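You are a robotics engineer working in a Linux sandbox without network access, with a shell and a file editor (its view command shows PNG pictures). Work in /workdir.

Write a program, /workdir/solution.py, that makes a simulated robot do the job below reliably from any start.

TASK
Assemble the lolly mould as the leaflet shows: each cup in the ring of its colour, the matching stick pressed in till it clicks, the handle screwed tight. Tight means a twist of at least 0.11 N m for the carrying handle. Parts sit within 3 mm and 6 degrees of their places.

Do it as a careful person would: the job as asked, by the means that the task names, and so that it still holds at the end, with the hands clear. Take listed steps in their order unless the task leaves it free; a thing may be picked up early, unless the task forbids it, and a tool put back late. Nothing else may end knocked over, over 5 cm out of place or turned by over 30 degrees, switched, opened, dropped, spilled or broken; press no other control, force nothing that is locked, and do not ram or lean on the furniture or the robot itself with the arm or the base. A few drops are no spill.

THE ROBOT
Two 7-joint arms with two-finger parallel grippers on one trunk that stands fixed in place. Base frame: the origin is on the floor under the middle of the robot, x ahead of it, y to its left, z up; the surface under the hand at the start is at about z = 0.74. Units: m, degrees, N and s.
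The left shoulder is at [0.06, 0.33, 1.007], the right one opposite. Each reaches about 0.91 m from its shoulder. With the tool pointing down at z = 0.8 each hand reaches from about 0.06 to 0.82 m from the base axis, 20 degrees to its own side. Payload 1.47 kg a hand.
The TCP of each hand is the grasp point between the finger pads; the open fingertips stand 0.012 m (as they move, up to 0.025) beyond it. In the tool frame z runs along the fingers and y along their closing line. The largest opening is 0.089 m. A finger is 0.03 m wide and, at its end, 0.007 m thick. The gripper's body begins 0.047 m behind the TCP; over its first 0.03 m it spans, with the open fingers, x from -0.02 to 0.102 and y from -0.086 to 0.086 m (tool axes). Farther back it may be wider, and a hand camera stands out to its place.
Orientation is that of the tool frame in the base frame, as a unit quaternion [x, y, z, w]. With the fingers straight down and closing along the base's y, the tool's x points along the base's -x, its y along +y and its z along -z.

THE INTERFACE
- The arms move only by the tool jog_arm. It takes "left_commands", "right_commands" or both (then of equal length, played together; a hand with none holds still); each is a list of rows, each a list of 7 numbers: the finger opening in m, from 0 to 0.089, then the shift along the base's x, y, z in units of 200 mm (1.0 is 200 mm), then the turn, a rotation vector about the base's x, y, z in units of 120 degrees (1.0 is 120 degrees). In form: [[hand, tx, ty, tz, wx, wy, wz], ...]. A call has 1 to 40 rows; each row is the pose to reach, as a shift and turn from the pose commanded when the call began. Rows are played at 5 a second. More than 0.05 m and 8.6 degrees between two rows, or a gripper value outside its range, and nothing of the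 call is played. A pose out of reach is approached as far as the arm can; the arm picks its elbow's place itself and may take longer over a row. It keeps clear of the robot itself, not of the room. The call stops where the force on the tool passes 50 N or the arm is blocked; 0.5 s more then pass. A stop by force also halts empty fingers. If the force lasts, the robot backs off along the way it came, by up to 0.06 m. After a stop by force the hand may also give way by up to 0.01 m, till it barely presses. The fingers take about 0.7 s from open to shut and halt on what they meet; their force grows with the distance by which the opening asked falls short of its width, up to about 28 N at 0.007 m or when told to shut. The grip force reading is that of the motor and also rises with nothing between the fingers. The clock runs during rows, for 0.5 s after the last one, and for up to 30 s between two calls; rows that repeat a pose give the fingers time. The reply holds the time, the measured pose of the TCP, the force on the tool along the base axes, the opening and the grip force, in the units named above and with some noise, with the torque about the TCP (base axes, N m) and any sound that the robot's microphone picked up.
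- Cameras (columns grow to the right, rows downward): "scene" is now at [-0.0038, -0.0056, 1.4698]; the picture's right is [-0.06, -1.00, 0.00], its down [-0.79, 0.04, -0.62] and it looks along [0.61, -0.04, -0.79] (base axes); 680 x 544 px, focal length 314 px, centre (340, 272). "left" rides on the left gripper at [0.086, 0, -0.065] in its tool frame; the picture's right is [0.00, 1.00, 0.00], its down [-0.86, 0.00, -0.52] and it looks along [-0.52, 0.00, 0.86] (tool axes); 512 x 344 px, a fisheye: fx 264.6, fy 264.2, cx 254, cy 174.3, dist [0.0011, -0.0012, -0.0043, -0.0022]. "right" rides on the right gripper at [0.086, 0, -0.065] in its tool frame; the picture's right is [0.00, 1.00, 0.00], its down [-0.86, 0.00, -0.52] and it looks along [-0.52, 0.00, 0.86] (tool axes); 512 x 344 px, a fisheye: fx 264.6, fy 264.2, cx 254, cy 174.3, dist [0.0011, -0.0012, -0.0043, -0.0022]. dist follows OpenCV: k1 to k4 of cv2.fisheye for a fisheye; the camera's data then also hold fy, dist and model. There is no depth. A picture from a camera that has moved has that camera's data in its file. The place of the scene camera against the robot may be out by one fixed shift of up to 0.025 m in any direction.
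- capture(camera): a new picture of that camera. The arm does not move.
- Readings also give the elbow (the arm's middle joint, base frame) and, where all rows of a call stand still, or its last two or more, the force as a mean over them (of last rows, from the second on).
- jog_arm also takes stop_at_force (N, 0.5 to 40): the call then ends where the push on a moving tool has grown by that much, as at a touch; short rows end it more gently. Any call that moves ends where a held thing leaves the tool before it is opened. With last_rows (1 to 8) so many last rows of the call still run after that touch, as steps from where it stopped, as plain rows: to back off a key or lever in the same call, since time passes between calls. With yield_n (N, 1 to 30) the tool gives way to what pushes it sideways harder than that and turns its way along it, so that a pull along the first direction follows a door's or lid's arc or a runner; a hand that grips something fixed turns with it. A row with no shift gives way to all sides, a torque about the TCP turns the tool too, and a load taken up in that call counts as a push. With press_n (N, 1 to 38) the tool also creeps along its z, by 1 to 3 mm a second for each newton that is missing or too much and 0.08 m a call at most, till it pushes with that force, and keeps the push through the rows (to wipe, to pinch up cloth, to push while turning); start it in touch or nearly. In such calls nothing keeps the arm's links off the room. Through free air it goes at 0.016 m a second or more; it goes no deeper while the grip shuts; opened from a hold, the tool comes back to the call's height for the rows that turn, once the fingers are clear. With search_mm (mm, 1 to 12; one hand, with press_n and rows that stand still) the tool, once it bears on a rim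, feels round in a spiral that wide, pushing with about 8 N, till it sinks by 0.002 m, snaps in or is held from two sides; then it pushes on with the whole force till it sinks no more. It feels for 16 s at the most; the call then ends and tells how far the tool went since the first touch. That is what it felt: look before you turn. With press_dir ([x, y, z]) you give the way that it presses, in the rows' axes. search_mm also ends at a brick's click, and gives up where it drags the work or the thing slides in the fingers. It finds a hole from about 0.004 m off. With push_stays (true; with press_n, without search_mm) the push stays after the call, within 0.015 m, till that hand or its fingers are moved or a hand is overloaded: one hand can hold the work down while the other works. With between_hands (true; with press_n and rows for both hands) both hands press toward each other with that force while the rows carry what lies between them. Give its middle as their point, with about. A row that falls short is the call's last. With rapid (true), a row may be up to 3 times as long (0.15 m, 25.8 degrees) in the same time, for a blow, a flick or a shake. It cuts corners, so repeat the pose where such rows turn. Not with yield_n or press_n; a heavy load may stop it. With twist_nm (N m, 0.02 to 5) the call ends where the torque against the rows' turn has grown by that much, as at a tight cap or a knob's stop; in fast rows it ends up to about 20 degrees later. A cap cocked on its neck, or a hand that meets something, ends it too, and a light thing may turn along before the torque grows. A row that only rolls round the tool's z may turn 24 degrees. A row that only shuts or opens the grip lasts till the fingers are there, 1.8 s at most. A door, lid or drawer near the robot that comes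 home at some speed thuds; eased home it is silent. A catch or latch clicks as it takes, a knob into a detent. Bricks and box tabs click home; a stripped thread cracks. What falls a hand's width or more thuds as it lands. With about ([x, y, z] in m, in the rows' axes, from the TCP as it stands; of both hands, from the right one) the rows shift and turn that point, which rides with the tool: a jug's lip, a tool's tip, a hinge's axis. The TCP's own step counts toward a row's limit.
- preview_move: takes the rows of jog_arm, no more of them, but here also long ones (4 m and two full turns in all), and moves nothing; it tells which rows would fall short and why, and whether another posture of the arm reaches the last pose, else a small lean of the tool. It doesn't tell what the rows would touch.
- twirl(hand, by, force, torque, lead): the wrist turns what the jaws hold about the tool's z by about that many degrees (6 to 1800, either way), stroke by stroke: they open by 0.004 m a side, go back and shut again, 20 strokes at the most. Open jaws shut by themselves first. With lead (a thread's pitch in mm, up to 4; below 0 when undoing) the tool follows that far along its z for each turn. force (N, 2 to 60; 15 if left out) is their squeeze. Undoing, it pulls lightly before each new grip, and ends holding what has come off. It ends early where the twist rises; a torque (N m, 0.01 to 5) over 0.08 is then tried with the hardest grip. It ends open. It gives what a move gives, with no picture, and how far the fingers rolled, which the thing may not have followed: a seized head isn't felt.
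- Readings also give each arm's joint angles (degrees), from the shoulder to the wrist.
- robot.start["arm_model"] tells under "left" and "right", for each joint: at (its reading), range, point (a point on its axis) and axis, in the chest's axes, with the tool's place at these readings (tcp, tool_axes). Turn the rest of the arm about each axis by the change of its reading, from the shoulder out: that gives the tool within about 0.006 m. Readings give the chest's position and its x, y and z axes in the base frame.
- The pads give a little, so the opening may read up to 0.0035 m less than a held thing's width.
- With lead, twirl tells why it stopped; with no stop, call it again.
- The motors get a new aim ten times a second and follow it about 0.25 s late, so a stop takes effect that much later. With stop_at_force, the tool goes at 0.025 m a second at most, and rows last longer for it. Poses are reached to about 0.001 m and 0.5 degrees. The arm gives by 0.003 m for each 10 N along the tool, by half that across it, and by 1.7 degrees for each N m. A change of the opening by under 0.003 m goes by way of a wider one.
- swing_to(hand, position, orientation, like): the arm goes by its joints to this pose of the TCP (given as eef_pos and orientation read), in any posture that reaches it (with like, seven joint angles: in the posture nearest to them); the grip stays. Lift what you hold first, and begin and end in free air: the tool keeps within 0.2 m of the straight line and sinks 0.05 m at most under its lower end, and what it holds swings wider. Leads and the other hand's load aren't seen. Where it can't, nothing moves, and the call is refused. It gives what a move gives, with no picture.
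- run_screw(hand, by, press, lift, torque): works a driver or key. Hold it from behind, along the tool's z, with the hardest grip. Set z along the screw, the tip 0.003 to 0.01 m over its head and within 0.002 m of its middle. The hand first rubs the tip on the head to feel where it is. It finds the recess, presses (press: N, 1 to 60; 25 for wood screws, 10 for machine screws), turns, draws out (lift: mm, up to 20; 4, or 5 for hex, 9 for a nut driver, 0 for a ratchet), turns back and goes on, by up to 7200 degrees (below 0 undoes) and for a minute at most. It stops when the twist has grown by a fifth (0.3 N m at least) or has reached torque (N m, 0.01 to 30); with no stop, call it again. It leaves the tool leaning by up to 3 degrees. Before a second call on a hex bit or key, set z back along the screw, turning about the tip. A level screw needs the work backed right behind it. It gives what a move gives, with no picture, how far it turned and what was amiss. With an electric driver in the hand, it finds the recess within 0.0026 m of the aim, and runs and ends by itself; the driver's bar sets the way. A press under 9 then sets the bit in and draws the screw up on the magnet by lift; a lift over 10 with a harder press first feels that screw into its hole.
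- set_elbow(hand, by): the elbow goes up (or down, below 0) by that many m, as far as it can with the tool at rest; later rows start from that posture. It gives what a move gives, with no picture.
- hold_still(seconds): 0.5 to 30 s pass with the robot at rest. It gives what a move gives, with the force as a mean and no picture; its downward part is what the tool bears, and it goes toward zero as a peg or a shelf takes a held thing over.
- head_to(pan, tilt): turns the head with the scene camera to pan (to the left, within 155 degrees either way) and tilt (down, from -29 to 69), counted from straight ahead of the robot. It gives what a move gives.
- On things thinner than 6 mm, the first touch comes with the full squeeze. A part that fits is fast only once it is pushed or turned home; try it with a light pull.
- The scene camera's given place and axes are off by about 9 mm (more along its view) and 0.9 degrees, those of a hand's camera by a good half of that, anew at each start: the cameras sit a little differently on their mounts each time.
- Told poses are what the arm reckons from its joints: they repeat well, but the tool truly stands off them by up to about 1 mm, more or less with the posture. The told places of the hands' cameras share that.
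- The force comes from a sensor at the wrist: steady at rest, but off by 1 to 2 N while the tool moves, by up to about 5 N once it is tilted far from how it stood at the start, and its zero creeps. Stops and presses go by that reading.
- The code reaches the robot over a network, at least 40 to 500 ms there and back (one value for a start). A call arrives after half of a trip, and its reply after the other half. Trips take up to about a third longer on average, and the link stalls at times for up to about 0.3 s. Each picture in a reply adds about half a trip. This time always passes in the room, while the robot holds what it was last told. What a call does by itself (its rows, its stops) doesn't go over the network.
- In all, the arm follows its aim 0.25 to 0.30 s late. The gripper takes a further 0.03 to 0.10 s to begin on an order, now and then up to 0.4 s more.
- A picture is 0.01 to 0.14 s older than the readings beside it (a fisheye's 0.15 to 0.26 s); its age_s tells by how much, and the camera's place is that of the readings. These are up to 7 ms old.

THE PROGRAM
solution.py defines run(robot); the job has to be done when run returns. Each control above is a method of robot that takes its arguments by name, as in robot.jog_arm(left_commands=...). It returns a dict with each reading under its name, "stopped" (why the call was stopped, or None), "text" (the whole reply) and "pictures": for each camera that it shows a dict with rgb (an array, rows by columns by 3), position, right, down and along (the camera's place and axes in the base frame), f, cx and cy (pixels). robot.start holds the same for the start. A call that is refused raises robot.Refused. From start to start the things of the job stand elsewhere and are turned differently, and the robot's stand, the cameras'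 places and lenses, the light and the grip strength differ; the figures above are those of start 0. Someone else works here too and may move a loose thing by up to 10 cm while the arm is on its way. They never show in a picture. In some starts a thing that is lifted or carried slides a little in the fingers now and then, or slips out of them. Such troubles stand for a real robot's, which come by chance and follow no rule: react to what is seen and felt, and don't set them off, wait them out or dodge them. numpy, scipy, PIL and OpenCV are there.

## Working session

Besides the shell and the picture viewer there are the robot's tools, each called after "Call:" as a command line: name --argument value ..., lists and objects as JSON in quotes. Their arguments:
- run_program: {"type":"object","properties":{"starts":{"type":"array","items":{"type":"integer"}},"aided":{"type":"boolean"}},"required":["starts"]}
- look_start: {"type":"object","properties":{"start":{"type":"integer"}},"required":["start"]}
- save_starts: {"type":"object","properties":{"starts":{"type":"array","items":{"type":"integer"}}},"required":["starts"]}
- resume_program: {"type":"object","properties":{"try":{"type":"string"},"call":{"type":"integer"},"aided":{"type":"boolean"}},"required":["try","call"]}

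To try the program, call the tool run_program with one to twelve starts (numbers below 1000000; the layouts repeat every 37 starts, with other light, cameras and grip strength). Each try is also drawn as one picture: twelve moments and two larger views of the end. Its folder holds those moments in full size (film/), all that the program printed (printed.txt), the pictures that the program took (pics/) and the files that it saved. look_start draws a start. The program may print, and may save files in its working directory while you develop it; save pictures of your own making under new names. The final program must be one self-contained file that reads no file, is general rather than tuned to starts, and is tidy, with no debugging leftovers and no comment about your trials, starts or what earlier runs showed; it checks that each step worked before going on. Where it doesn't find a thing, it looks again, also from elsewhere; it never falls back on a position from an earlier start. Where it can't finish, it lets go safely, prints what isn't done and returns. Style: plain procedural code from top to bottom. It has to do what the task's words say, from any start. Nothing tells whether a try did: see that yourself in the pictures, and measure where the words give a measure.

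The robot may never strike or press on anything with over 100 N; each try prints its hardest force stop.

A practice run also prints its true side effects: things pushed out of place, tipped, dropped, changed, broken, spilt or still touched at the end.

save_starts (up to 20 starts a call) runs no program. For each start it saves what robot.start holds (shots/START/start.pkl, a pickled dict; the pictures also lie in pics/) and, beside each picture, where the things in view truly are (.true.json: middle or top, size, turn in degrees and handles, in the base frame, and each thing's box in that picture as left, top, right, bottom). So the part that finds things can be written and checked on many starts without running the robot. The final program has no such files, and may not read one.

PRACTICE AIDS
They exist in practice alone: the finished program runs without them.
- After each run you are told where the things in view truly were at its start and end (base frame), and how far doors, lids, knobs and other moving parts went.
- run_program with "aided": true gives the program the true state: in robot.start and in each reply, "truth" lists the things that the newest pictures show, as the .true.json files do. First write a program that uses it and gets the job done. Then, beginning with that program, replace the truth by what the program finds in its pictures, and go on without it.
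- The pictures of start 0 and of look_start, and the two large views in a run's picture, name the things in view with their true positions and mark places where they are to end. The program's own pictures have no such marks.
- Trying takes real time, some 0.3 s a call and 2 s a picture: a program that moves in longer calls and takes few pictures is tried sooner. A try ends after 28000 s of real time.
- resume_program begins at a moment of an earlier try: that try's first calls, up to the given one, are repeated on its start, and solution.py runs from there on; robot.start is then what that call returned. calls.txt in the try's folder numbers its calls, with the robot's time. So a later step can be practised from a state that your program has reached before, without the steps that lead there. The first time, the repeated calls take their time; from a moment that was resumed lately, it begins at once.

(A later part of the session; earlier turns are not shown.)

Call:
run_program --starts '[0,1,2,7,8,12,13,14,17,18,19,23]' --aided true

```text
start 0: the program ran to its end; ended at 764 s after 285 calls; force stops 0; side effects: none; picture: runs/011_start0/film.png
truly, at the start (base frame, m): lolly stand middle [0.637, -0.02, 0.787], turned -100.0 degrees; red lolly cup middle [0.486, 0.247, 0.789], turned -132.0 degrees; orange lolly cup middle [0.427, 0.001, 0.78], turned -90.0 degrees; yellow lolly cup middle [0.8, -0.044, 0.788], turned 45.0 degrees; green lolly cup middle [0.773, 0.293, 0.789], turned 101.0 degrees; blue lolly cup middle [0.592, 0.134, 0.788], turned -69.0 degrees; purple lolly cup middle [0.769, 0.184, 0.789], turned 110.0 degrees; red lolly stick middle [0.671, -0.223, 0.81], turned -90.0 degrees; orange lolly stick middle [0.551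, -0.287, 0.81], turned -90.0 degrees; yellow lolly stick middle [0.551, -0.223, 0.81], turned -90.0 degrees; green lolly stick middle [0.611, -0.287, 0.81], turned -90.0 degrees; blue lolly stick middle [0.611, -0.223, 0.81], turned -90.0 degrees; purple lolly stick middle [0.671, -0.287, 0.81], turned -90.0 degrees; carrying handle middle [0.459, -0.133, 0.794], turned -175.0 degrees; drying block middle [0.636, -0.255, 0.779], turned -90.0 degrees; white backdrop board middle [0.641, -0.03, 0.744], turned -90.0 degrees
truly, at the end (base frame, m): lolly stand middle [0.637, -0.02, 0.787], turned -100.0 degrees; red lolly cup middle [0.648, 0.04, 0.797], turned -103.0 degrees; orange lolly cup middle [0.694, 0.001, 0.796], turned -90.0 degrees; yellow lolly cup middle [0.683, -0.058, 0.796], turned 54.0 degrees; green lolly cup middle [0.627, -0.078, 0.796], turned 83.0 degrees; blue lolly cup middle [0.581, -0.04, 0.796], turned -66.0 degrees; purple lolly cup middle [0.592, 0.02, 0.797], turned 107.0 degrees; red lolly stick middle [0.648, 0.04, 0.832], turned -83.0 degrees; orange lolly stick middle [0.694, 0.001, 0.832], turned -97.0 degrees; yellow lolly stick middle [0.683, -0.058, 0.832], turned -94.0 degrees; green lolly stick middle [0.627, -0.078, 0.831], turned -86.0 degrees; blue lolly stick middle [0.581, -0.04, 0.832], turned -88.0 degrees; purple lolly stick middle [0.592, 0.02, 0.832], turned -90.0 degrees; carrying handle middle [0.637, -0.02, 0.87], turned -171.0 degrees; tea towel middle [0.583, 0.446, 0.76], its own corners [[0.703, 0.467, 0.741], [0.576, 0.521, 0.741], [0.515, 0.379, 0.741], [0.544, 0.336, 0.74]], 22% lying open
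Looking again: the blue cup can't be put in the way it is held now
The mould is assembled and its handle is tight.

start 1: the program ran to its end; ended at 1074 s after 400 calls; force stops 0; side effects: none; picture: runs/011_start1/film.png
truly, at the start (base frame, m): lolly stand middle [0.672, 0.027, 0.786], turned -171.0 degrees; red lolly cup middle [0.473, 0.088, 0.755], turned 104.0 degrees; orange lolly cup middle [0.509, 0.2, 0.78], turned -6.0 degrees; yellow lolly cup middle [0.728, 0.197, 0.788], turned -90.0 degrees; green lolly cup middle [0.813, 0.273, 0.788], turned -95.0 degrees; blue lolly cup middle [0.738, 0.314, 0.788], turned -91.0 degrees; purple lolly cup middle [0.479, -0.01, 0.756], turned 96.0 degrees; red lolly stick middle [0.715, -0.189, 0.81], turned -91.0 degrees; orange lolly stick middle [0.594, -0.251, 0.81], turned -91.0 degrees; yellow lolly stick middle [0.595, -0.187, 0.81], turned -91.0 degrees; green lolly stick middle [0.654, -0.252, 0.81], turned -91.0 degrees; blue lolly stick middle [0.655, -0.188, 0.81], turned -91.0 degrees; purple lolly stick middle [0.714, -0.253, 0.81], turned -91.0 degrees; carrying handle middle [0.805, -0.218, 0.802], turned -177.0 degrees; drying block middle [0.679, -0.22, 0.779], turned -91.0 degrees; white backdrop board middle [0.687, 0.005, 0.744], turned -91.0 degrees
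truly, at the end (base frame, m): lolly stand middle [0.652, 0.038, 0.786], turned -167.0 degrees; red lolly cup middle [0.711, 0.052, 0.796], turned 152.0 degrees; orange lolly cup middle [0.694, -0.006, 0.796], turned -12.0 degrees; yellow lolly cup middle [0.635, -0.02, 0.796], turned -95.0 degrees; green lolly cup middle [0.594, 0.024, 0.796], turned 177.0 degrees; blue lolly cup middle [0.612, 0.081, 0.796], turned -84.0 degrees; purple lolly cup middle [0.67, 0.094, 0.796], turned -141.0 degrees; red lolly stick middle [0.711, 0.052, 0.831], turned -103.0 degrees; orange lolly stick middle [0.694, -0.006, 0.831], turned -84.0 degrees; yellow lolly stick middle [0.635, -0.02, 0.831], turned -92.0 degrees; green lolly stick middle [0.594, 0.024, 0.831], turned -80.0 degrees; blue lolly stick middle [0.612, 0.081, 0.831], turned -98.0 degrees; purple lolly stick middle [0.67, 0.094, 0.831], turned -106.0 degrees; carrying handle middle [0.652, 0.038, 0.869], turned -168.0 degrees; tea towel middle [0.635, 0.497, 0.762], its own corners [[0.753, 0.517, 0.741], [0.626, 0.571, 0.741], [0.568, 0.43, 0.741], [0.593, 0.39, 0.742]], 22% lying open
Looking again: the green cup can't be put in the way it is held now
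Looking again: the purple stick slipped out of the fingers
The mould is assembled and its handle is tight.

start 2: the program ran to its end; ended at 745 s after 301 calls; force stops 0; side effects: none; picture: runs/011_start2/film.png
truly, at the start (base frame, m): lolly stand middle [0.499, -0.065, 0.787], turned 164.0 degrees; red lolly cup middle [0.837, -0.061, 0.78], turned -63.0 degrees; orange lolly cup middle [0.703, 0.137, 0.788], turned -84.0 degrees; yellow lolly cup middle [0.777, 0.12, 0.788], turned 66.0 degrees; green lolly cup middle [0.683, 0.018, 0.788], turned -141.0 degrees; blue lolly cup middle [0.76, 0.326, 0.789], turned -123.0 degrees; purple lolly cup middle [0.487, 0.231, 0.789], turned 150.0 degrees; red lolly stick middle [0.671, -0.223, 0.81], turned -90.0 degrees; orange lolly stick middle [0.551, -0.287, 0.81], turned -90.0 degrees; yellow lolly stick middle [0.551, -0.223, 0.81], turned -90.0 degrees; green lolly stick middle [0.611, -0.287, 0.81], turned -90.0 degrees; blue lolly stick middle [0.611, -0.223, 0.81], turned -90.0 degrees; purple lolly stick middle [0.671, -0.287, 0.81], turned -90.0 degrees; carrying handle middle [0.568, -0.347, 0.802], turned -55.0 degrees; white backdrop board middle [0.641, -0.03, 0.744], turned -90.0 degrees; tea towel middle [0.585, 0.447, 0.761], its own corners [[0.703, 0.467, 0.741], [0.576, 0.521, 0.741], [0.517, 0.38, 0.741], [0.544, 0.336, 0.74]], 22% lying open
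truly, at the end (base frame, m): lolly stand middle [0.559, -0.065, 0.787], turned 164.0 degrees; red lolly cup middle [0.617, -0.081, 0.796], turned 3.0 degrees; orange lolly cup middle [0.574, -0.123, 0.796], turned -78.0 degrees; yellow lolly cup middle [0.517, -0.107, 0.796], turned 53.0 degrees; green lolly cup middle [0.502, -0.048, 0.796], turned -140.0 degrees; blue lolly cup middle [0.544, -0.006, 0.797], turned -114.0 degrees; purple lolly cup middle [0.602, -0.023, 0.796], turned 144.0 degrees; red lolly stick middle [0.617, -0.081, 0.832], turned -91.0 degrees; orange lolly stick middle [0.574, -0.123, 0.831], turned -88.0 degrees; yellow lolly stick middle [0.517, -0.107, 0.831], turned -91.0 degrees; green lolly stick middle [0.502, -0.049, 0.832], turned -92.0 degrees; blue lolly stick middle [0.544, -0.006, 0.832], turned -74.0 degrees; purple lolly stick middle [0.602, -0.023, 0.832], turned -94.0 degrees; carrying handle middle [0.559, -0.065, 0.87], turned -53.0 degrees; tea towel middle [0.583, 0.446, 0.76], its own corners [[0.703, 0.466, 0.741], [0.576, 0.521, 0.741], [0.517, 0.379, 0.741], [0.544, 0.336, 0.74]], 22% lying open
The mould is assembled and its handle is tight.

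start 7: the program ran to its end; ended at 956 s after 369 calls; force stops 0; side effects: none; picture: runs/011_start7/film.png
truly, at the start (base frame, m): lolly stand middle [0.722, -0.035, 0.787], turned -20.0 degrees; red lolly cup middle [0.494, 0.123, 0.78], turned 106.0 degrees; orange lolly cup middle [0.47, -0.046, 0.78], turned -130.0 degrees; yellow lolly cup middle [0.665, 0.153, 0.789], turned -148.0 degrees; green lolly cup middle [0.472, 0.27, 0.755], turned -91.0 degrees; blue lolly cup middle [0.476, -0.108, 0.756], turned 85.0 degrees; purple lolly cup middle [0.762, 0.244, 0.789], turned -127.0 degrees; red lolly stick middle [0.721, -0.223, 0.81], turned -90.0 degrees; orange lolly stick middle [0.601, -0.287, 0.81], turned -90.0 degrees; yellow lolly stick middle [0.601, -0.223, 0.81], turned -90.0 degrees; green lolly stick middle [0.661, -0.287, 0.81], turned -90.0 degrees; blue lolly stick middle [0.661, -0.223, 0.81], turned -90.0 degrees; purple lolly stick middle [0.721, -0.287, 0.81], turned -90.0 degrees; carrying handle middle [0.476, -0.263, 0.752], turned -115.0 degrees; drying block middle [0.686, -0.255, 0.779], turned -90.0 degrees
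truly, at the end (base frame, m): lolly stand middle [0.663, -0.057, 0.787], turned -21.0 degrees; red lolly cup middle [0.608, -0.035, 0.796], turned 102.0 degrees; orange lolly cup middle [0.655, 0.003, 0.797], turned -132.0 degrees; yellow lolly cup middle [0.71, -0.02, 0.796], turned -130.0 degrees; green lolly cup middle [0.72, -0.078, 0.796], turned -99.0 degrees; blue lolly cup middle [0.673, -0.116, 0.796], turned 38.0 degrees; purple lolly cup middle [0.617, -0.095, 0.796], turned -142.0 degrees; red lolly stick middle [0.608, -0.035, 0.832], turned -87.0 degrees; orange lolly stick middle [0.655, 0.003, 0.832], turned -96.0 degrees; yellow lolly stick middle [0.71, -0.02, 0.832], turned -60.0 degrees; green lolly stick middle [0.72, -0.078, 0.832], turned -88.0 degrees; blue lolly stick middle [0.673, -0.116, 0.831], turned -96.0 degrees; purple lolly stick middle [0.617, -0.095, 0.831], turned -86.0 degrees; carrying handle middle [0.663, -0.057, 0.87], turned -72.0 degrees; tea towel middle [0.633, 0.446, 0.76], its own corners [[0.753, 0.467, 0.741], [0.625, 0.521, 0.741], [0.565, 0.379, 0.741], [0.594, 0.336, 0.74]], 22% lying open
Looking again: the left hand didn't get there: out of reach
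The mould is assembled and its handle is tight.

start 8: the program ran to its end; ended at 910 s after 377 calls; force stops 0; side effects: none; picture: runs/011_start8/film.png
truly, at the start (base frame, m): lolly stand middle [0.626, -0.007, 0.787], turned 10.0 degrees; red lolly cup middle [0.583, 0.227, 0.789], turned 130.0 degrees; orange lolly cup middle [0.383, 0.295, 0.756], turned 67.0 degrees; yellow lolly cup middle [0.544, 0.154, 0.788], turned 90.0 degrees; green lolly cup middle [0.513, 0.259, 0.789], turned 103.0 degrees; blue lolly cup middle [0.437, 0.101, 0.788], turned -94.0 degrees; purple lolly cup middle [0.64, 0.29, 0.789], turned 93.0 degrees; red lolly stick middle [0.631, -0.229, 0.81], turned -88.0 degrees; orange lolly stick middle [0.513, -0.296, 0.81], turned -88.0 degrees; yellow lolly stick middle [0.511, -0.232, 0.81], turned -88.0 degrees; green lolly stick middle [0.573, -0.294, 0.81], turned -88.0 degrees; blue lolly stick middle [0.571, -0.23, 0.81], turned -88.0 degrees; purple lolly stick middle [0.633, -0.293, 0.81], turned -88.0 degrees; carrying handle middle [0.695, -0.179, 0.802], turned 66.0 degrees; white backdrop board middle [0.596, -0.037, 0.744], turned -88.0 degrees; tea towel middle [0.585, 0.447, 0.761], its own corners [[0.703, 0.467, 0.741], [0.576, 0.521, 0.741], [0.517, 0.379, 0.741], [0.544, 0.337, 0.74]], 22% lying open
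truly, at the end (base frame, m): lolly stand middle [0.626, -0.007, 0.787], turned 10.0 degrees; red lolly cup middle [0.568, -0.017, 0.796], turned 137.0 degrees; orange lolly cup middle [0.588, 0.039, 0.796], turned 15.0 degrees; yellow lolly cup middle [0.647, 0.05, 0.796], turned 85.0 degrees; green lolly cup middle [0.686, 0.005, 0.796], turned 84.0 degrees; blue lolly cup middle [0.665, -0.051, 0.796], turned -88.0 degrees; purple lolly cup middle [0.606, -0.063, 0.796], turned 91.0 degrees; red lolly stick middle [0.568, -0.017, 0.831], turned -84.0 degrees; orange lolly stick middle [0.588, 0.039, 0.831], turned -58.0 degrees; yellow lolly stick middle [0.647, 0.05, 0.831], turned -113.0 degrees; green lolly stick middle [0.686, 0.005, 0.831], turned -95.0 degrees; blue lolly stick middle [0.665, -0.051, 0.831], turned -75.0 degrees; purple lolly stick middle [0.606, -0.063, 0.831], turned -81.0 degrees; carrying handle middle [0.626, -0.007, 0.869], turned 68.0 degrees; tea towel middle [0.583, 0.446, 0.76], its own corners [[0.703, 0.467, 0.741], [0.575, 0.521, 0.741], [0.516, 0.379, 0.741], [0.544, 0.337, 0.74]], 22% lying open
Looking again: the fingers didn't close on the orange cup
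Looking again: the right hand didn't get there: out of reach
The mould is assembled and its handle is tight.

start 12: the program ran to its end; ended at 798 s after 328 calls; force stops 0; side effects: none; picture: runs/011_start12/film.png
truly, at the start (base frame, m): lolly stand middle [0.633, -0.041, 0.787], turned -92.0 degrees; red lolly cup middle [0.489, 0.0, 0.788], turned 166.0 degrees; orange lolly cup middle [0.542, 0.17, 0.788], turned -109.0 degrees; yellow lolly cup middle [0.837, -0.1, 0.755], turned -73.0 degrees; green lolly cup middle [0.647, 0.119, 0.788], turned 123.0 degrees; blue lolly cup middle [0.488, 0.087, 0.788], turned -79.0 degrees; purple lolly cup middle [0.76, 0.171, 0.788], turned -165.0 degrees; red lolly stick middle [0.657, -0.234, 0.81], turned -92.0 degrees; orange lolly stick middle [0.535, -0.295, 0.81], turned -92.0 degrees; yellow lolly stick middle [0.537, -0.231, 0.81], turned -92.0 degrees; green lolly stick middle [0.595, -0.296, 0.81], turned -92.0 degrees; blue lolly stick middle [0.597, -0.233, 0.81], turned -92.0 degrees; purple lolly stick middle [0.655, -0.298, 0.81], turned -92.0 degrees; carrying handle middle [0.515, -0.171, 0.802], turned 19.0 degrees; drying block middle [0.621, -0.265, 0.779], turned -92.0 degrees; white backdrop board middle [0.633, -0.041, 0.744], turned -92.0 degrees
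truly, at the end (base frame, m): lolly stand middle [0.633, -0.041, 0.787], turned -92.0 degrees; red lolly cup middle [0.635, 0.02, 0.796], turned 160.0 degrees; orange lolly cup middle [0.686, -0.012, 0.796], turned -113.0 degrees; yellow lolly cup middle [0.684, -0.073, 0.796], turned 142.0 degrees; green lolly cup middle [0.631, -0.101, 0.796], turned 121.0 degrees; blue lolly cup middle [0.581, -0.069, 0.796], turned -81.0 degrees; purple lolly cup middle [0.583, -0.009, 0.796], turned 130.0 degrees; red lolly stick middle [0.635, 0.02, 0.832], turned -85.0 degrees; orange lolly stick middle [0.686, -0.012, 0.832], turned -114.0 degrees; yellow lolly stick middle [0.684, -0.073, 0.831], turned -96.0 degrees; green lolly stick middle [0.631, -0.101, 0.831], turned -89.0 degrees; blue lolly stick middle [0.581, -0.069, 0.831], turned -90.0 degrees; purple lolly stick middle [0.583, -0.009, 0.832], turned -93.0 degrees; carrying handle middle [0.633, -0.041, 0.87], turned 26.0 degrees; tea towel middle [0.583, 0.446, 0.76], its own corners [[0.703, 0.467, 0.741], [0.576, 0.521, 0.741], [0.515, 0.379, 0.741], [0.544, 0.338, 0.74]], 22% lying open
Looking again: no way was found to bring in: yellow cup
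The mould is assembled and its handle is tight.

start 13: the program ran to its end; ended at 678 s after 276 calls; force stops 0; side effects: none; picture: runs/011_start13/film.png
truly, at the start (base frame, m): lolly stand middle [0.651, -0.168, 0.787], turned -87.0 degrees; red lolly cup middle [0.479, -0.221, 0.788], turned 147.0 degrees; orange lolly cup middle [0.5, 0.155, 0.789], turned -118.0 degrees; yellow lolly cup middle [0.731, 0.077, 0.789], turned 8.0 degrees; green lolly cup middle [0.752, 0.161, 0.789], turned -150.0 degrees; blue lolly cup middle [0.41, -0.017, 0.756], turned 75.0 degrees; purple lolly cup middle [0.477, 0.071, 0.789], turned 129.0 degrees; red lolly stick middle [0.651, -0.328, 0.81], turned -90.0 degrees; orange lolly stick middle [0.531, -0.391, 0.81], turned -90.0 degrees; yellow lolly stick middle [0.531, -0.327, 0.81], turned -90.0 degrees; green lolly stick middle [0.591, -0.391, 0.81], turned -90.0 degrees; blue lolly stick middle [0.591, -0.328, 0.81], turned -90.0 degrees; purple lolly stick middle [0.651, -0.391, 0.81], turned -90.0 degrees; carrying handle middle [0.769, -0.42, 0.802], turned -141.0 degrees; drying block middle [0.616, -0.36, 0.779], turned -90.0 degrees; white backdrop board middle [0.622, -0.135, 0.744], turned -90.0 degrees
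truly, at the end (base frame, m): lolly stand middle [0.651, -0.168, 0.787], turned -87.0 degrees; red lolly cup middle [0.649, -0.108, 0.796], turned 153.0 degrees; orange lolly cup middle [0.702, -0.137, 0.796], turned -119.0 degrees; yellow lolly cup middle [0.705, -0.196, 0.796], turned 35.0 degrees; green lolly cup middle [0.654, -0.228, 0.796], turned -149.0 degrees; blue lolly cup middle [0.601, -0.201, 0.796], turned 25.0 degrees; purple lolly cup middle [0.598, -0.14, 0.796], turned 134.0 degrees; red lolly stick middle [0.649, -0.108, 0.832], turned -85.0 degrees; orange lolly stick middle [0.702, -0.137, 0.832], turned -81.0 degrees; yellow lolly stick middle [0.705, -0.196, 0.831], turned -109.0 degrees; green lolly stick middle [0.654, -0.228, 0.831], turned -88.0 degrees; blue lolly stick middle [0.601, -0.201, 0.831], turned -92.0 degrees; purple lolly stick middle [0.598, -0.14, 0.832], turned -96.0 degrees; carrying handle middle [0.651, -0.168, 0.87], turned -148.0 degrees
The mould is assembled and its handle is tight.

start 14: the program ran to its end; ended at 804 s after 311 calls; force stops 0; side effects: none; picture: runs/011_start14/film.png
truly, at the start (base frame, m): lolly stand middle [0.729, -0.006, 0.787], turned -179.0 degrees; red lolly cup middle [0.544, 0.121, 0.788], turned 168.0 degrees; orange lolly cup middle [0.656, 0.289, 0.789], turned -70.0 degrees; yellow lolly cup middle [0.47, 0.135, 0.78], turned 148.0 degrees; green lolly cup middle [0.728, 0.313, 0.789], turned 169.0 degrees; blue lolly cup middle [0.484, -0.066, 0.78], turned -11.0 degrees; purple lolly cup middle [0.776, 0.226, 0.789], turned -82.0 degrees; red lolly stick middle [0.721, -0.173, 0.81], turned -90.0 degrees; orange lolly stick middle [0.601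, -0.237, 0.81], turned -90.0 degrees; yellow lolly stick middle [0.601, -0.173, 0.81], turned -90.0 degrees; green lolly stick middle [0.661, -0.237, 0.81], turned -90.0 degrees; blue lolly stick middle [0.661, -0.173, 0.81], turned -90.0 degrees; purple lolly stick middle [0.721, -0.237, 0.81], turned -90.0 degrees; carrying handle middle [0.556, 0.02, 0.802], turned -26.0 degrees; white backdrop board middle [0.691, 0.02, 0.744], turned -90.0 degrees
truly, at the end (base frame, m): lolly stand middle [0.649, -0.037, 0.787], turned -178.0 degrees; red lolly cup middle [0.71, -0.035, 0.796], turned 164.0 degrees; orange lolly cup middle [0.681, -0.088, 0.796], turned -55.0 degrees; yellow lolly cup middle [0.621, -0.09, 0.796], turned 152.0 degrees; green lolly cup middle [0.59, -0.039, 0.796], turned 136.0 degrees; blue lolly cup middle [0.618, 0.013, 0.796], turned -12.0 degrees; purple lolly cup middle [0.678, 0.016, 0.796], turned -101.0 degrees; red lolly stick middle [0.71, -0.035, 0.831], turned -94.0 degrees; orange lolly stick middle [0.681, -0.088, 0.831], turned -94.0 degrees; yellow lolly stick middle [0.621, -0.09, 0.831], turned -83.0 degrees; green lolly stick middle [0.59, -0.039, 0.831], turned -70.0 degrees; blue lolly stick middle [0.618, 0.013, 0.832], turned -87.0 degrees; purple lolly stick middle [0.678, 0.016, 0.832], turned -83.0 degrees; carrying handle middle [0.649, -0.037, 0.87], turned -23.0 degrees; tea towel middle [0.633, 0.497, 0.76], its own corners [[0.753, 0.517, 0.741], [0.625, 0.571, 0.741], [0.566, 0.429, 0.741], [0.594, 0.386, 0.74]], 23% lying open
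The mould is assembled and its handle is tight.

start 17: the program ran to its end; ended at 784 s after 304 calls; force stops 0; side effects: none; picture: runs/011_start17/film.png
truly, at the start (base frame, m): lolly stand middle [0.457, -0.092, 0.785], turned -176.0 degrees; red lolly cup middle [0.649, 0.055, 0.788], turned 71.0 degrees; orange lolly cup middle [0.498, 0.06, 0.788], turned -100.0 degrees; yellow lolly cup middle [0.654, -0.131, 0.788], turned 140.0 degrees; green lolly cup middle [0.49, 0.215, 0.789], turned -174.0 degrees; blue lolly cup middle [0.723, 0.122, 0.789], turned -82.0 degrees; purple lolly cup middle [0.528, 0.129, 0.789], turned 159.0 degrees; red lolly stick middle [0.671, -0.273, 0.81], turned -90.0 degrees; orange lolly stick middle [0.551, -0.337, 0.81], turned -90.0 degrees; yellow lolly stick middle [0.551, -0.273, 0.81], turned -90.0 degrees; green lolly stick middle [0.611, -0.337, 0.81], turned -90.0 degrees; blue lolly stick middle [0.611, -0.273, 0.81], turned -90.0 degrees; purple lolly stick middle [0.671, -0.337, 0.81], turned -90.0 degrees; carrying handle middle [0.723, -0.416, 0.802], turned -41.0 degrees; drying block middle [0.636, -0.305, 0.779], turned -90.0 degrees; white backdrop board middle [0.641, -0.08, 0.744], turned -90.0 degrees
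truly, at the end (base frame, m): lolly stand middle [0.375, -0.092, 0.778], turned -165.0 degrees; red lolly cup middle [0.433, -0.077, 0.788], turned 64.0 degrees; orange lolly cup middle [0.417, -0.135, 0.788], turned -97.0 degrees; yellow lolly cup middle [0.36, -0.151, 0.788], turned 136.0 degrees; green lolly cup middle [0.317, -0.109, 0.788], turned -174.0 degrees; blue lolly cup middle [0.333, -0.051, 0.788], turned 165.0 degrees; purple lolly cup middle [0.39, -0.034, 0.788], turned 165.0 degrees; red lolly stick middle [0.433, -0.077, 0.823], turned -91.0 degrees; orange lolly stick middle [0.417, -0.135, 0.823], turned -90.0 degrees; yellow lolly stick middle [0.36, -0.151, 0.823], turned -81.0 degrees; green lolly stick middle [0.317, -0.109, 0.823], turned -93.0 degrees; blue lolly stick middle [0.333, -0.051, 0.823], turned -94.0 degrees; purple lolly stick middle [0.39, -0.034, 0.823], turned -92.0 degrees; carrying handle middle [0.375, -0.092, 0.861], turned -42.0 degrees; tea towel middle [0.584, 0.397, 0.761], its own corners [[0.703, 0.417, 0.741], [0.576, 0.471, 0.741], [0.517, 0.329, 0.741], [0.544, 0.286, 0.74]], 22% lying open
The mould is assembled and its handle is tight.

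start 18: the program ran to its end; ended at 783 s after 375 calls; force stops 0; side effects: none; picture: runs/011_start18/film.png
truly, at the start (base frame, m): lolly stand middle [0.716, -0.089, 0.787], turned 5.0 degrees; red lolly cup middle [0.631, 0.063, 0.788], turned -72.0 degrees; orange lolly cup middle [0.69, 0.12, 0.789], turned 87.0 degrees; yellow lolly cup middle [0.455, 0.081, 0.78], turned -142.0 degrees; green lolly cup middle [0.793, 0.09, 0.788], turned 134.0 degrees; blue lolly cup middle [0.539, 0.234, 0.789], turned 94.0 degrees; purple lolly cup middle [0.803, 0.248, 0.789], turned -134.0 degrees; red lolly stick middle [0.721, -0.273, 0.81], turned -90.0 degrees; orange lolly stick middle [0.601, -0.337, 0.81], turned -90.0 degrees; yellow lolly stick middle [0.601, -0.273, 0.81], turned -90.0 degrees; green lolly stick middle [0.661, -0.337, 0.81], turned -90.0 degrees; blue lolly stick middle [0.661, -0.273, 0.81], turned -90.0 degrees; purple lolly stick middle [0.721, -0.337, 0.81], turned -90.0 degrees; carrying handle middle [0.901, -0.3, 0.751], turned -58.0 degrees; white backdrop board middle [0.691, -0.08, 0.744], turned -90.0 degrees; tea towel middle [0.635, 0.397, 0.761], its own corners [[0.753, 0.417, 0.741], [0.626, 0.471, 0.741], [0.567, 0.33, 0.741], [0.594, 0.286, 0.74]], 22% lying open
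truly, at the end (base frame, m): lolly stand middle [0.687, -0.109, 0.787], turned 5.0 degrees; red lolly cup middle [0.628, -0.115, 0.796], turned -70.0 degrees; orange lolly cup middle [0.653, -0.06, 0.797], turned 87.0 degrees; yellow lolly cup middle [0.713, -0.054, 0.797], turned -136.0 degrees; green lolly cup middle [0.748, -0.104, 0.796], turned 134.0 degrees; blue lolly cup middle [0.723, -0.158, 0.796], turned 90.0 degrees; purple lolly cup middle [0.662, -0.163, 0.796], turned -94.0 degrees; red lolly stick middle [0.628, -0.115, 0.832], turned -89.0 degrees; orange lolly stick middle [0.653, -0.06, 0.832], turned -94.0 degrees; yellow lolly stick middle [0.713, -0.054, 0.832], turned -87.0 degrees; green lolly stick middle [0.748, -0.104, 0.832], turned -87.0 degrees; blue lolly stick middle [0.723, -0.158, 0.831], turned -96.0 degrees; purple lolly stick middle [0.662, -0.163, 0.831], turned -90.0 degrees; carrying handle middle [0.901, -0.3, 0.751], turned -58.0 degrees
Looking again: the purple cup can't be put in the way it is held now
Looking again: the left hand didn't get there: out of reach
Looking again: no way was found to bring in: handle
Looking again: no way was found to bring in: handle
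Looking again: no way was found to bring in: handle
Not done: handle

start 19: the program ran to its end; ended at 836 s after 347 calls; force stops 0; side effects: none; picture: runs/011_start19/film.png
truly, at the start (base frame, m): lolly stand middle [0.582, -0.013, 0.787], turned -99.0 degrees; red lolly cup middle [0.715, 0.147, 0.788], turned 165.0 degrees; orange lolly cup middle [0.486, 0.132, 0.788], turned -150.0 degrees; yellow lolly cup middle [0.762, 0.293, 0.789], turned -172.0 degrees; green lolly cup middle [0.487, 0.19, 0.789], turned 3.0 degrees; blue lolly cup middle [0.846, -0.087, 0.756], turned 83.0 degrees; purple lolly cup middle [0.784, 0.059, 0.788], turned -11.0 degrees; red lolly stick middle [0.671, -0.223, 0.81], turned -90.0 degrees; orange lolly stick middle [0.551, -0.287, 0.81], turned -90.0 degrees; yellow lolly stick middle [0.551, -0.223, 0.81], turned -90.0 degrees; green lolly stick middle [0.611, -0.287, 0.81], turned -90.0 degrees; blue lolly stick middle [0.611, -0.223, 0.81], turned -90.0 degrees; purple lolly stick middle [0.671, -0.287, 0.81], turned -90.0 degrees; carrying handle middle [0.798, -0.295, 0.802], turned 65.0 degrees; drying block middle [0.636, -0.255, 0.779], turned -90.0 degrees; white backdrop board middle [0.641, -0.03, 0.744], turned -90.0 degrees
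truly, at the end (base frame, m): lolly stand middle [0.582, -0.012, 0.787], turned -99.0 degrees; red lolly cup middle [0.592, 0.047, 0.797], turned 168.0 degrees; orange lolly cup middle [0.639, 0.009, 0.797], turned -151.0 degrees; yellow lolly cup middle [0.629, -0.05, 0.796], turned -171.0 degrees; green lolly cup middle [0.574, -0.071, 0.796], turned -25.0 degrees; blue lolly cup middle [0.526, -0.034, 0.796], turned -85.0 degrees; purple lolly cup middle [0.535, 0.026, 0.797], turned 22.0 degrees; red lolly stick middle [0.592, 0.047, 0.832], turned -83.0 degrees; orange lolly stick middle [0.639, 0.009, 0.832], turned -89.0 degrees; yellow lolly stick middle [0.629, -0.05, 0.832], turned -92.0 degrees; green lolly stick middle [0.574, -0.071, 0.832], turned -83.0 degrees; blue lolly stick middle [0.526, -0.034, 0.832], turned -84.0 degrees; purple lolly stick middle [0.535, 0.026, 0.832], turned -84.0 degrees; carrying handle middle [0.582, -0.013, 0.87], turned 62.0 degrees; tea towel middle [0.583, 0.447, 0.76], its own corners [[0.703, 0.467, 0.741], [0.575, 0.521, 0.741], [0.516, 0.379, 0.741], [0.544, 0.336, 0.74]], 22% lying open
Looking again: the orange stick slipped out of the fingers
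The mould is assembled and its handle is tight.

start 23: the program ran to its end; ended at 734 s after 285 calls; force stops 0; side effects: lolly cup blue is still touched; picture: runs/011_start23/film.png
truly, at the start (base frame, m): lolly stand middle [0.632, 0.002, 0.786], turned -90.0 degrees; red lolly cup middle [0.429, -0.007, 0.756], turned -76.0 degrees; orange lolly cup middle [0.625, 0.262, 0.788], turned -168.0 degrees; yellow lolly cup middle [0.681, 0.178, 0.788], turned -78.0 degrees; green lolly cup middle [0.696, 0.302, 0.788], turned 75.0 degrees; blue lolly cup middle [0.434, 0.086, 0.78], turned -117.0 degrees; purple lolly cup middle [0.492, 0.17, 0.788], turned 138.0 degrees; red lolly stick middle [0.662, -0.192, 0.81], turned -90.0 degrees; orange lolly stick middle [0.541, -0.255, 0.81], turned -90.0 degrees; yellow lolly stick middle [0.542, -0.191, 0.81], turned -90.0 degrees; green lolly stick middle [0.601, -0.255, 0.81], turned -90.0 degrees; blue lolly stick middle [0.602, -0.191, 0.81], turned -90.0 degrees; purple lolly stick middle [0.661, -0.256, 0.81], turned -90.0 degrees; carrying handle middle [0.42, -0.268, 0.752], turned -121.0 degrees; drying block middle [0.626, -0.223, 0.779], turned -90.0 degrees; white backdrop board middle [0.632, 0.002, 0.744], turned -90.0 degrees
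truly, at the end (base frame, m): lolly stand middle [0.632, 0.002, 0.786], turned -90.0 degrees; red lolly cup middle [0.633, 0.062, 0.796], turned -84.0 degrees; orange lolly cup middle [0.684, 0.031, 0.796], turned -172.0 degrees; yellow lolly cup middle [0.685, -0.029, 0.796], turned -79.0 degrees; green lolly cup middle [0.633, -0.058, 0.796], turned 81.0 degrees; blue lolly cup middle [0.319, -0.59, 1.023], turned 109.0 degrees; purple lolly cup middle [0.581, 0.031, 0.796], turned 145.0 degrees; red lolly stick middle [0.662, -0.192, 0.81], turned -90.0 degrees; orange lolly stick middle [0.541, -0.255, 0.81], turned -90.0 degrees; yellow lolly stick middle [0.542, -0.191, 0.81], turned -90.0 degrees; green lolly stick middle [0.601, -0.255, 0.81], turned -90.0 degrees; blue lolly stick middle [0.602, -0.191, 0.81], turned -90.0 degrees; purple lolly stick middle [0.661, -0.256, 0.81], turned -90.0 degrees; carrying handle middle [0.42, -0.268, 0.752], turned -121.0 degrees; tea towel middle [0.585, 0.497, 0.762], its own corners [[0.703, 0.517, 0.741], [0.576, 0.571, 0.741], [0.518, 0.43, 0.741], [0.544, 0.386, 0.741]], 22% lying open
Looking again: the blue cup slipped out of the fingers
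Looking again: the red cup slipped out of the fingers
Looking again: the blue cup can't be put in the way it is held now
Looking again: the blue cup slipped out of the fingers
Looking again: the blue cup can't be put in the way it is held now
Not done: blue cup, red stick, orange stick, yellow stick, green stick, blue stick, purple stick, handle
```

```bash
cd /workdir; ls; ls runs | tail -20; wc -l src/*.py; cat x.py; cat build.sh; cat lg.sh
```

```text
build.sh
dev.py
e1.py
e2.py
e3.py
e4.py
ed.py
f1.py
f2.py
g1.py
g2.py
g3.py
lg.sh
log.txt
m1.py
m2.py
m3.py
m4.py
mont.py
overlay.py
p1.py
p2.py
pics
pr.sh
runs
shots
solution.py
src
src_v1
start0
tab.py
v
x.py
xlib.py
009_start23
009_start4
009_start7
009_start8
010_start0
010_start12
010_start2
010_start9
011_start0
011_start1
011_start12
011_start13
011_start14
011_start17
011_start18
011_start19
011_start2
011_start23
011_start7
011_start8
  218 src/a_head.py
  270 src/b_vision.py
  173 src/c_find.py
  208 src/d_motion.py
  239 src/e_plan.py
  401 src/f_task.py
 1509 total
MOST_SETBACKS=5
#!/bin/bash
# build.sh [dev [extra.py]]
cd /workdir; cat src/*.py > solution.py; [ "$1" = dev ] && cat overlay.py $2 >> solution.py; python -m pyflakes solution.py 2>/dev/null; python -c "import solution"; wc -l solution.py
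#!/bin/bash
# lg.sh dir [pattern] : compact log
sed -E 's/(left|right) joints allow a turn about the tool.s z of: \[[^]]*\]( \| )?//g; s/\{.stopped.: None, .every row.*//; s/np.float64//g; s/array//g; s/ +/ /g; s/stopped in row [0-9]+ \((left|right) hand\): the force on the tool changed by as much as was asked[^|]*/FSTOP/; s/\{.stop_at_force.: ([0-9]+)\}/sf\1/; s/jog_a //; s/.goal.:.*//' $1/log.txt | grep -E "${2:-.}" | cut -c1-${3:-240}
```

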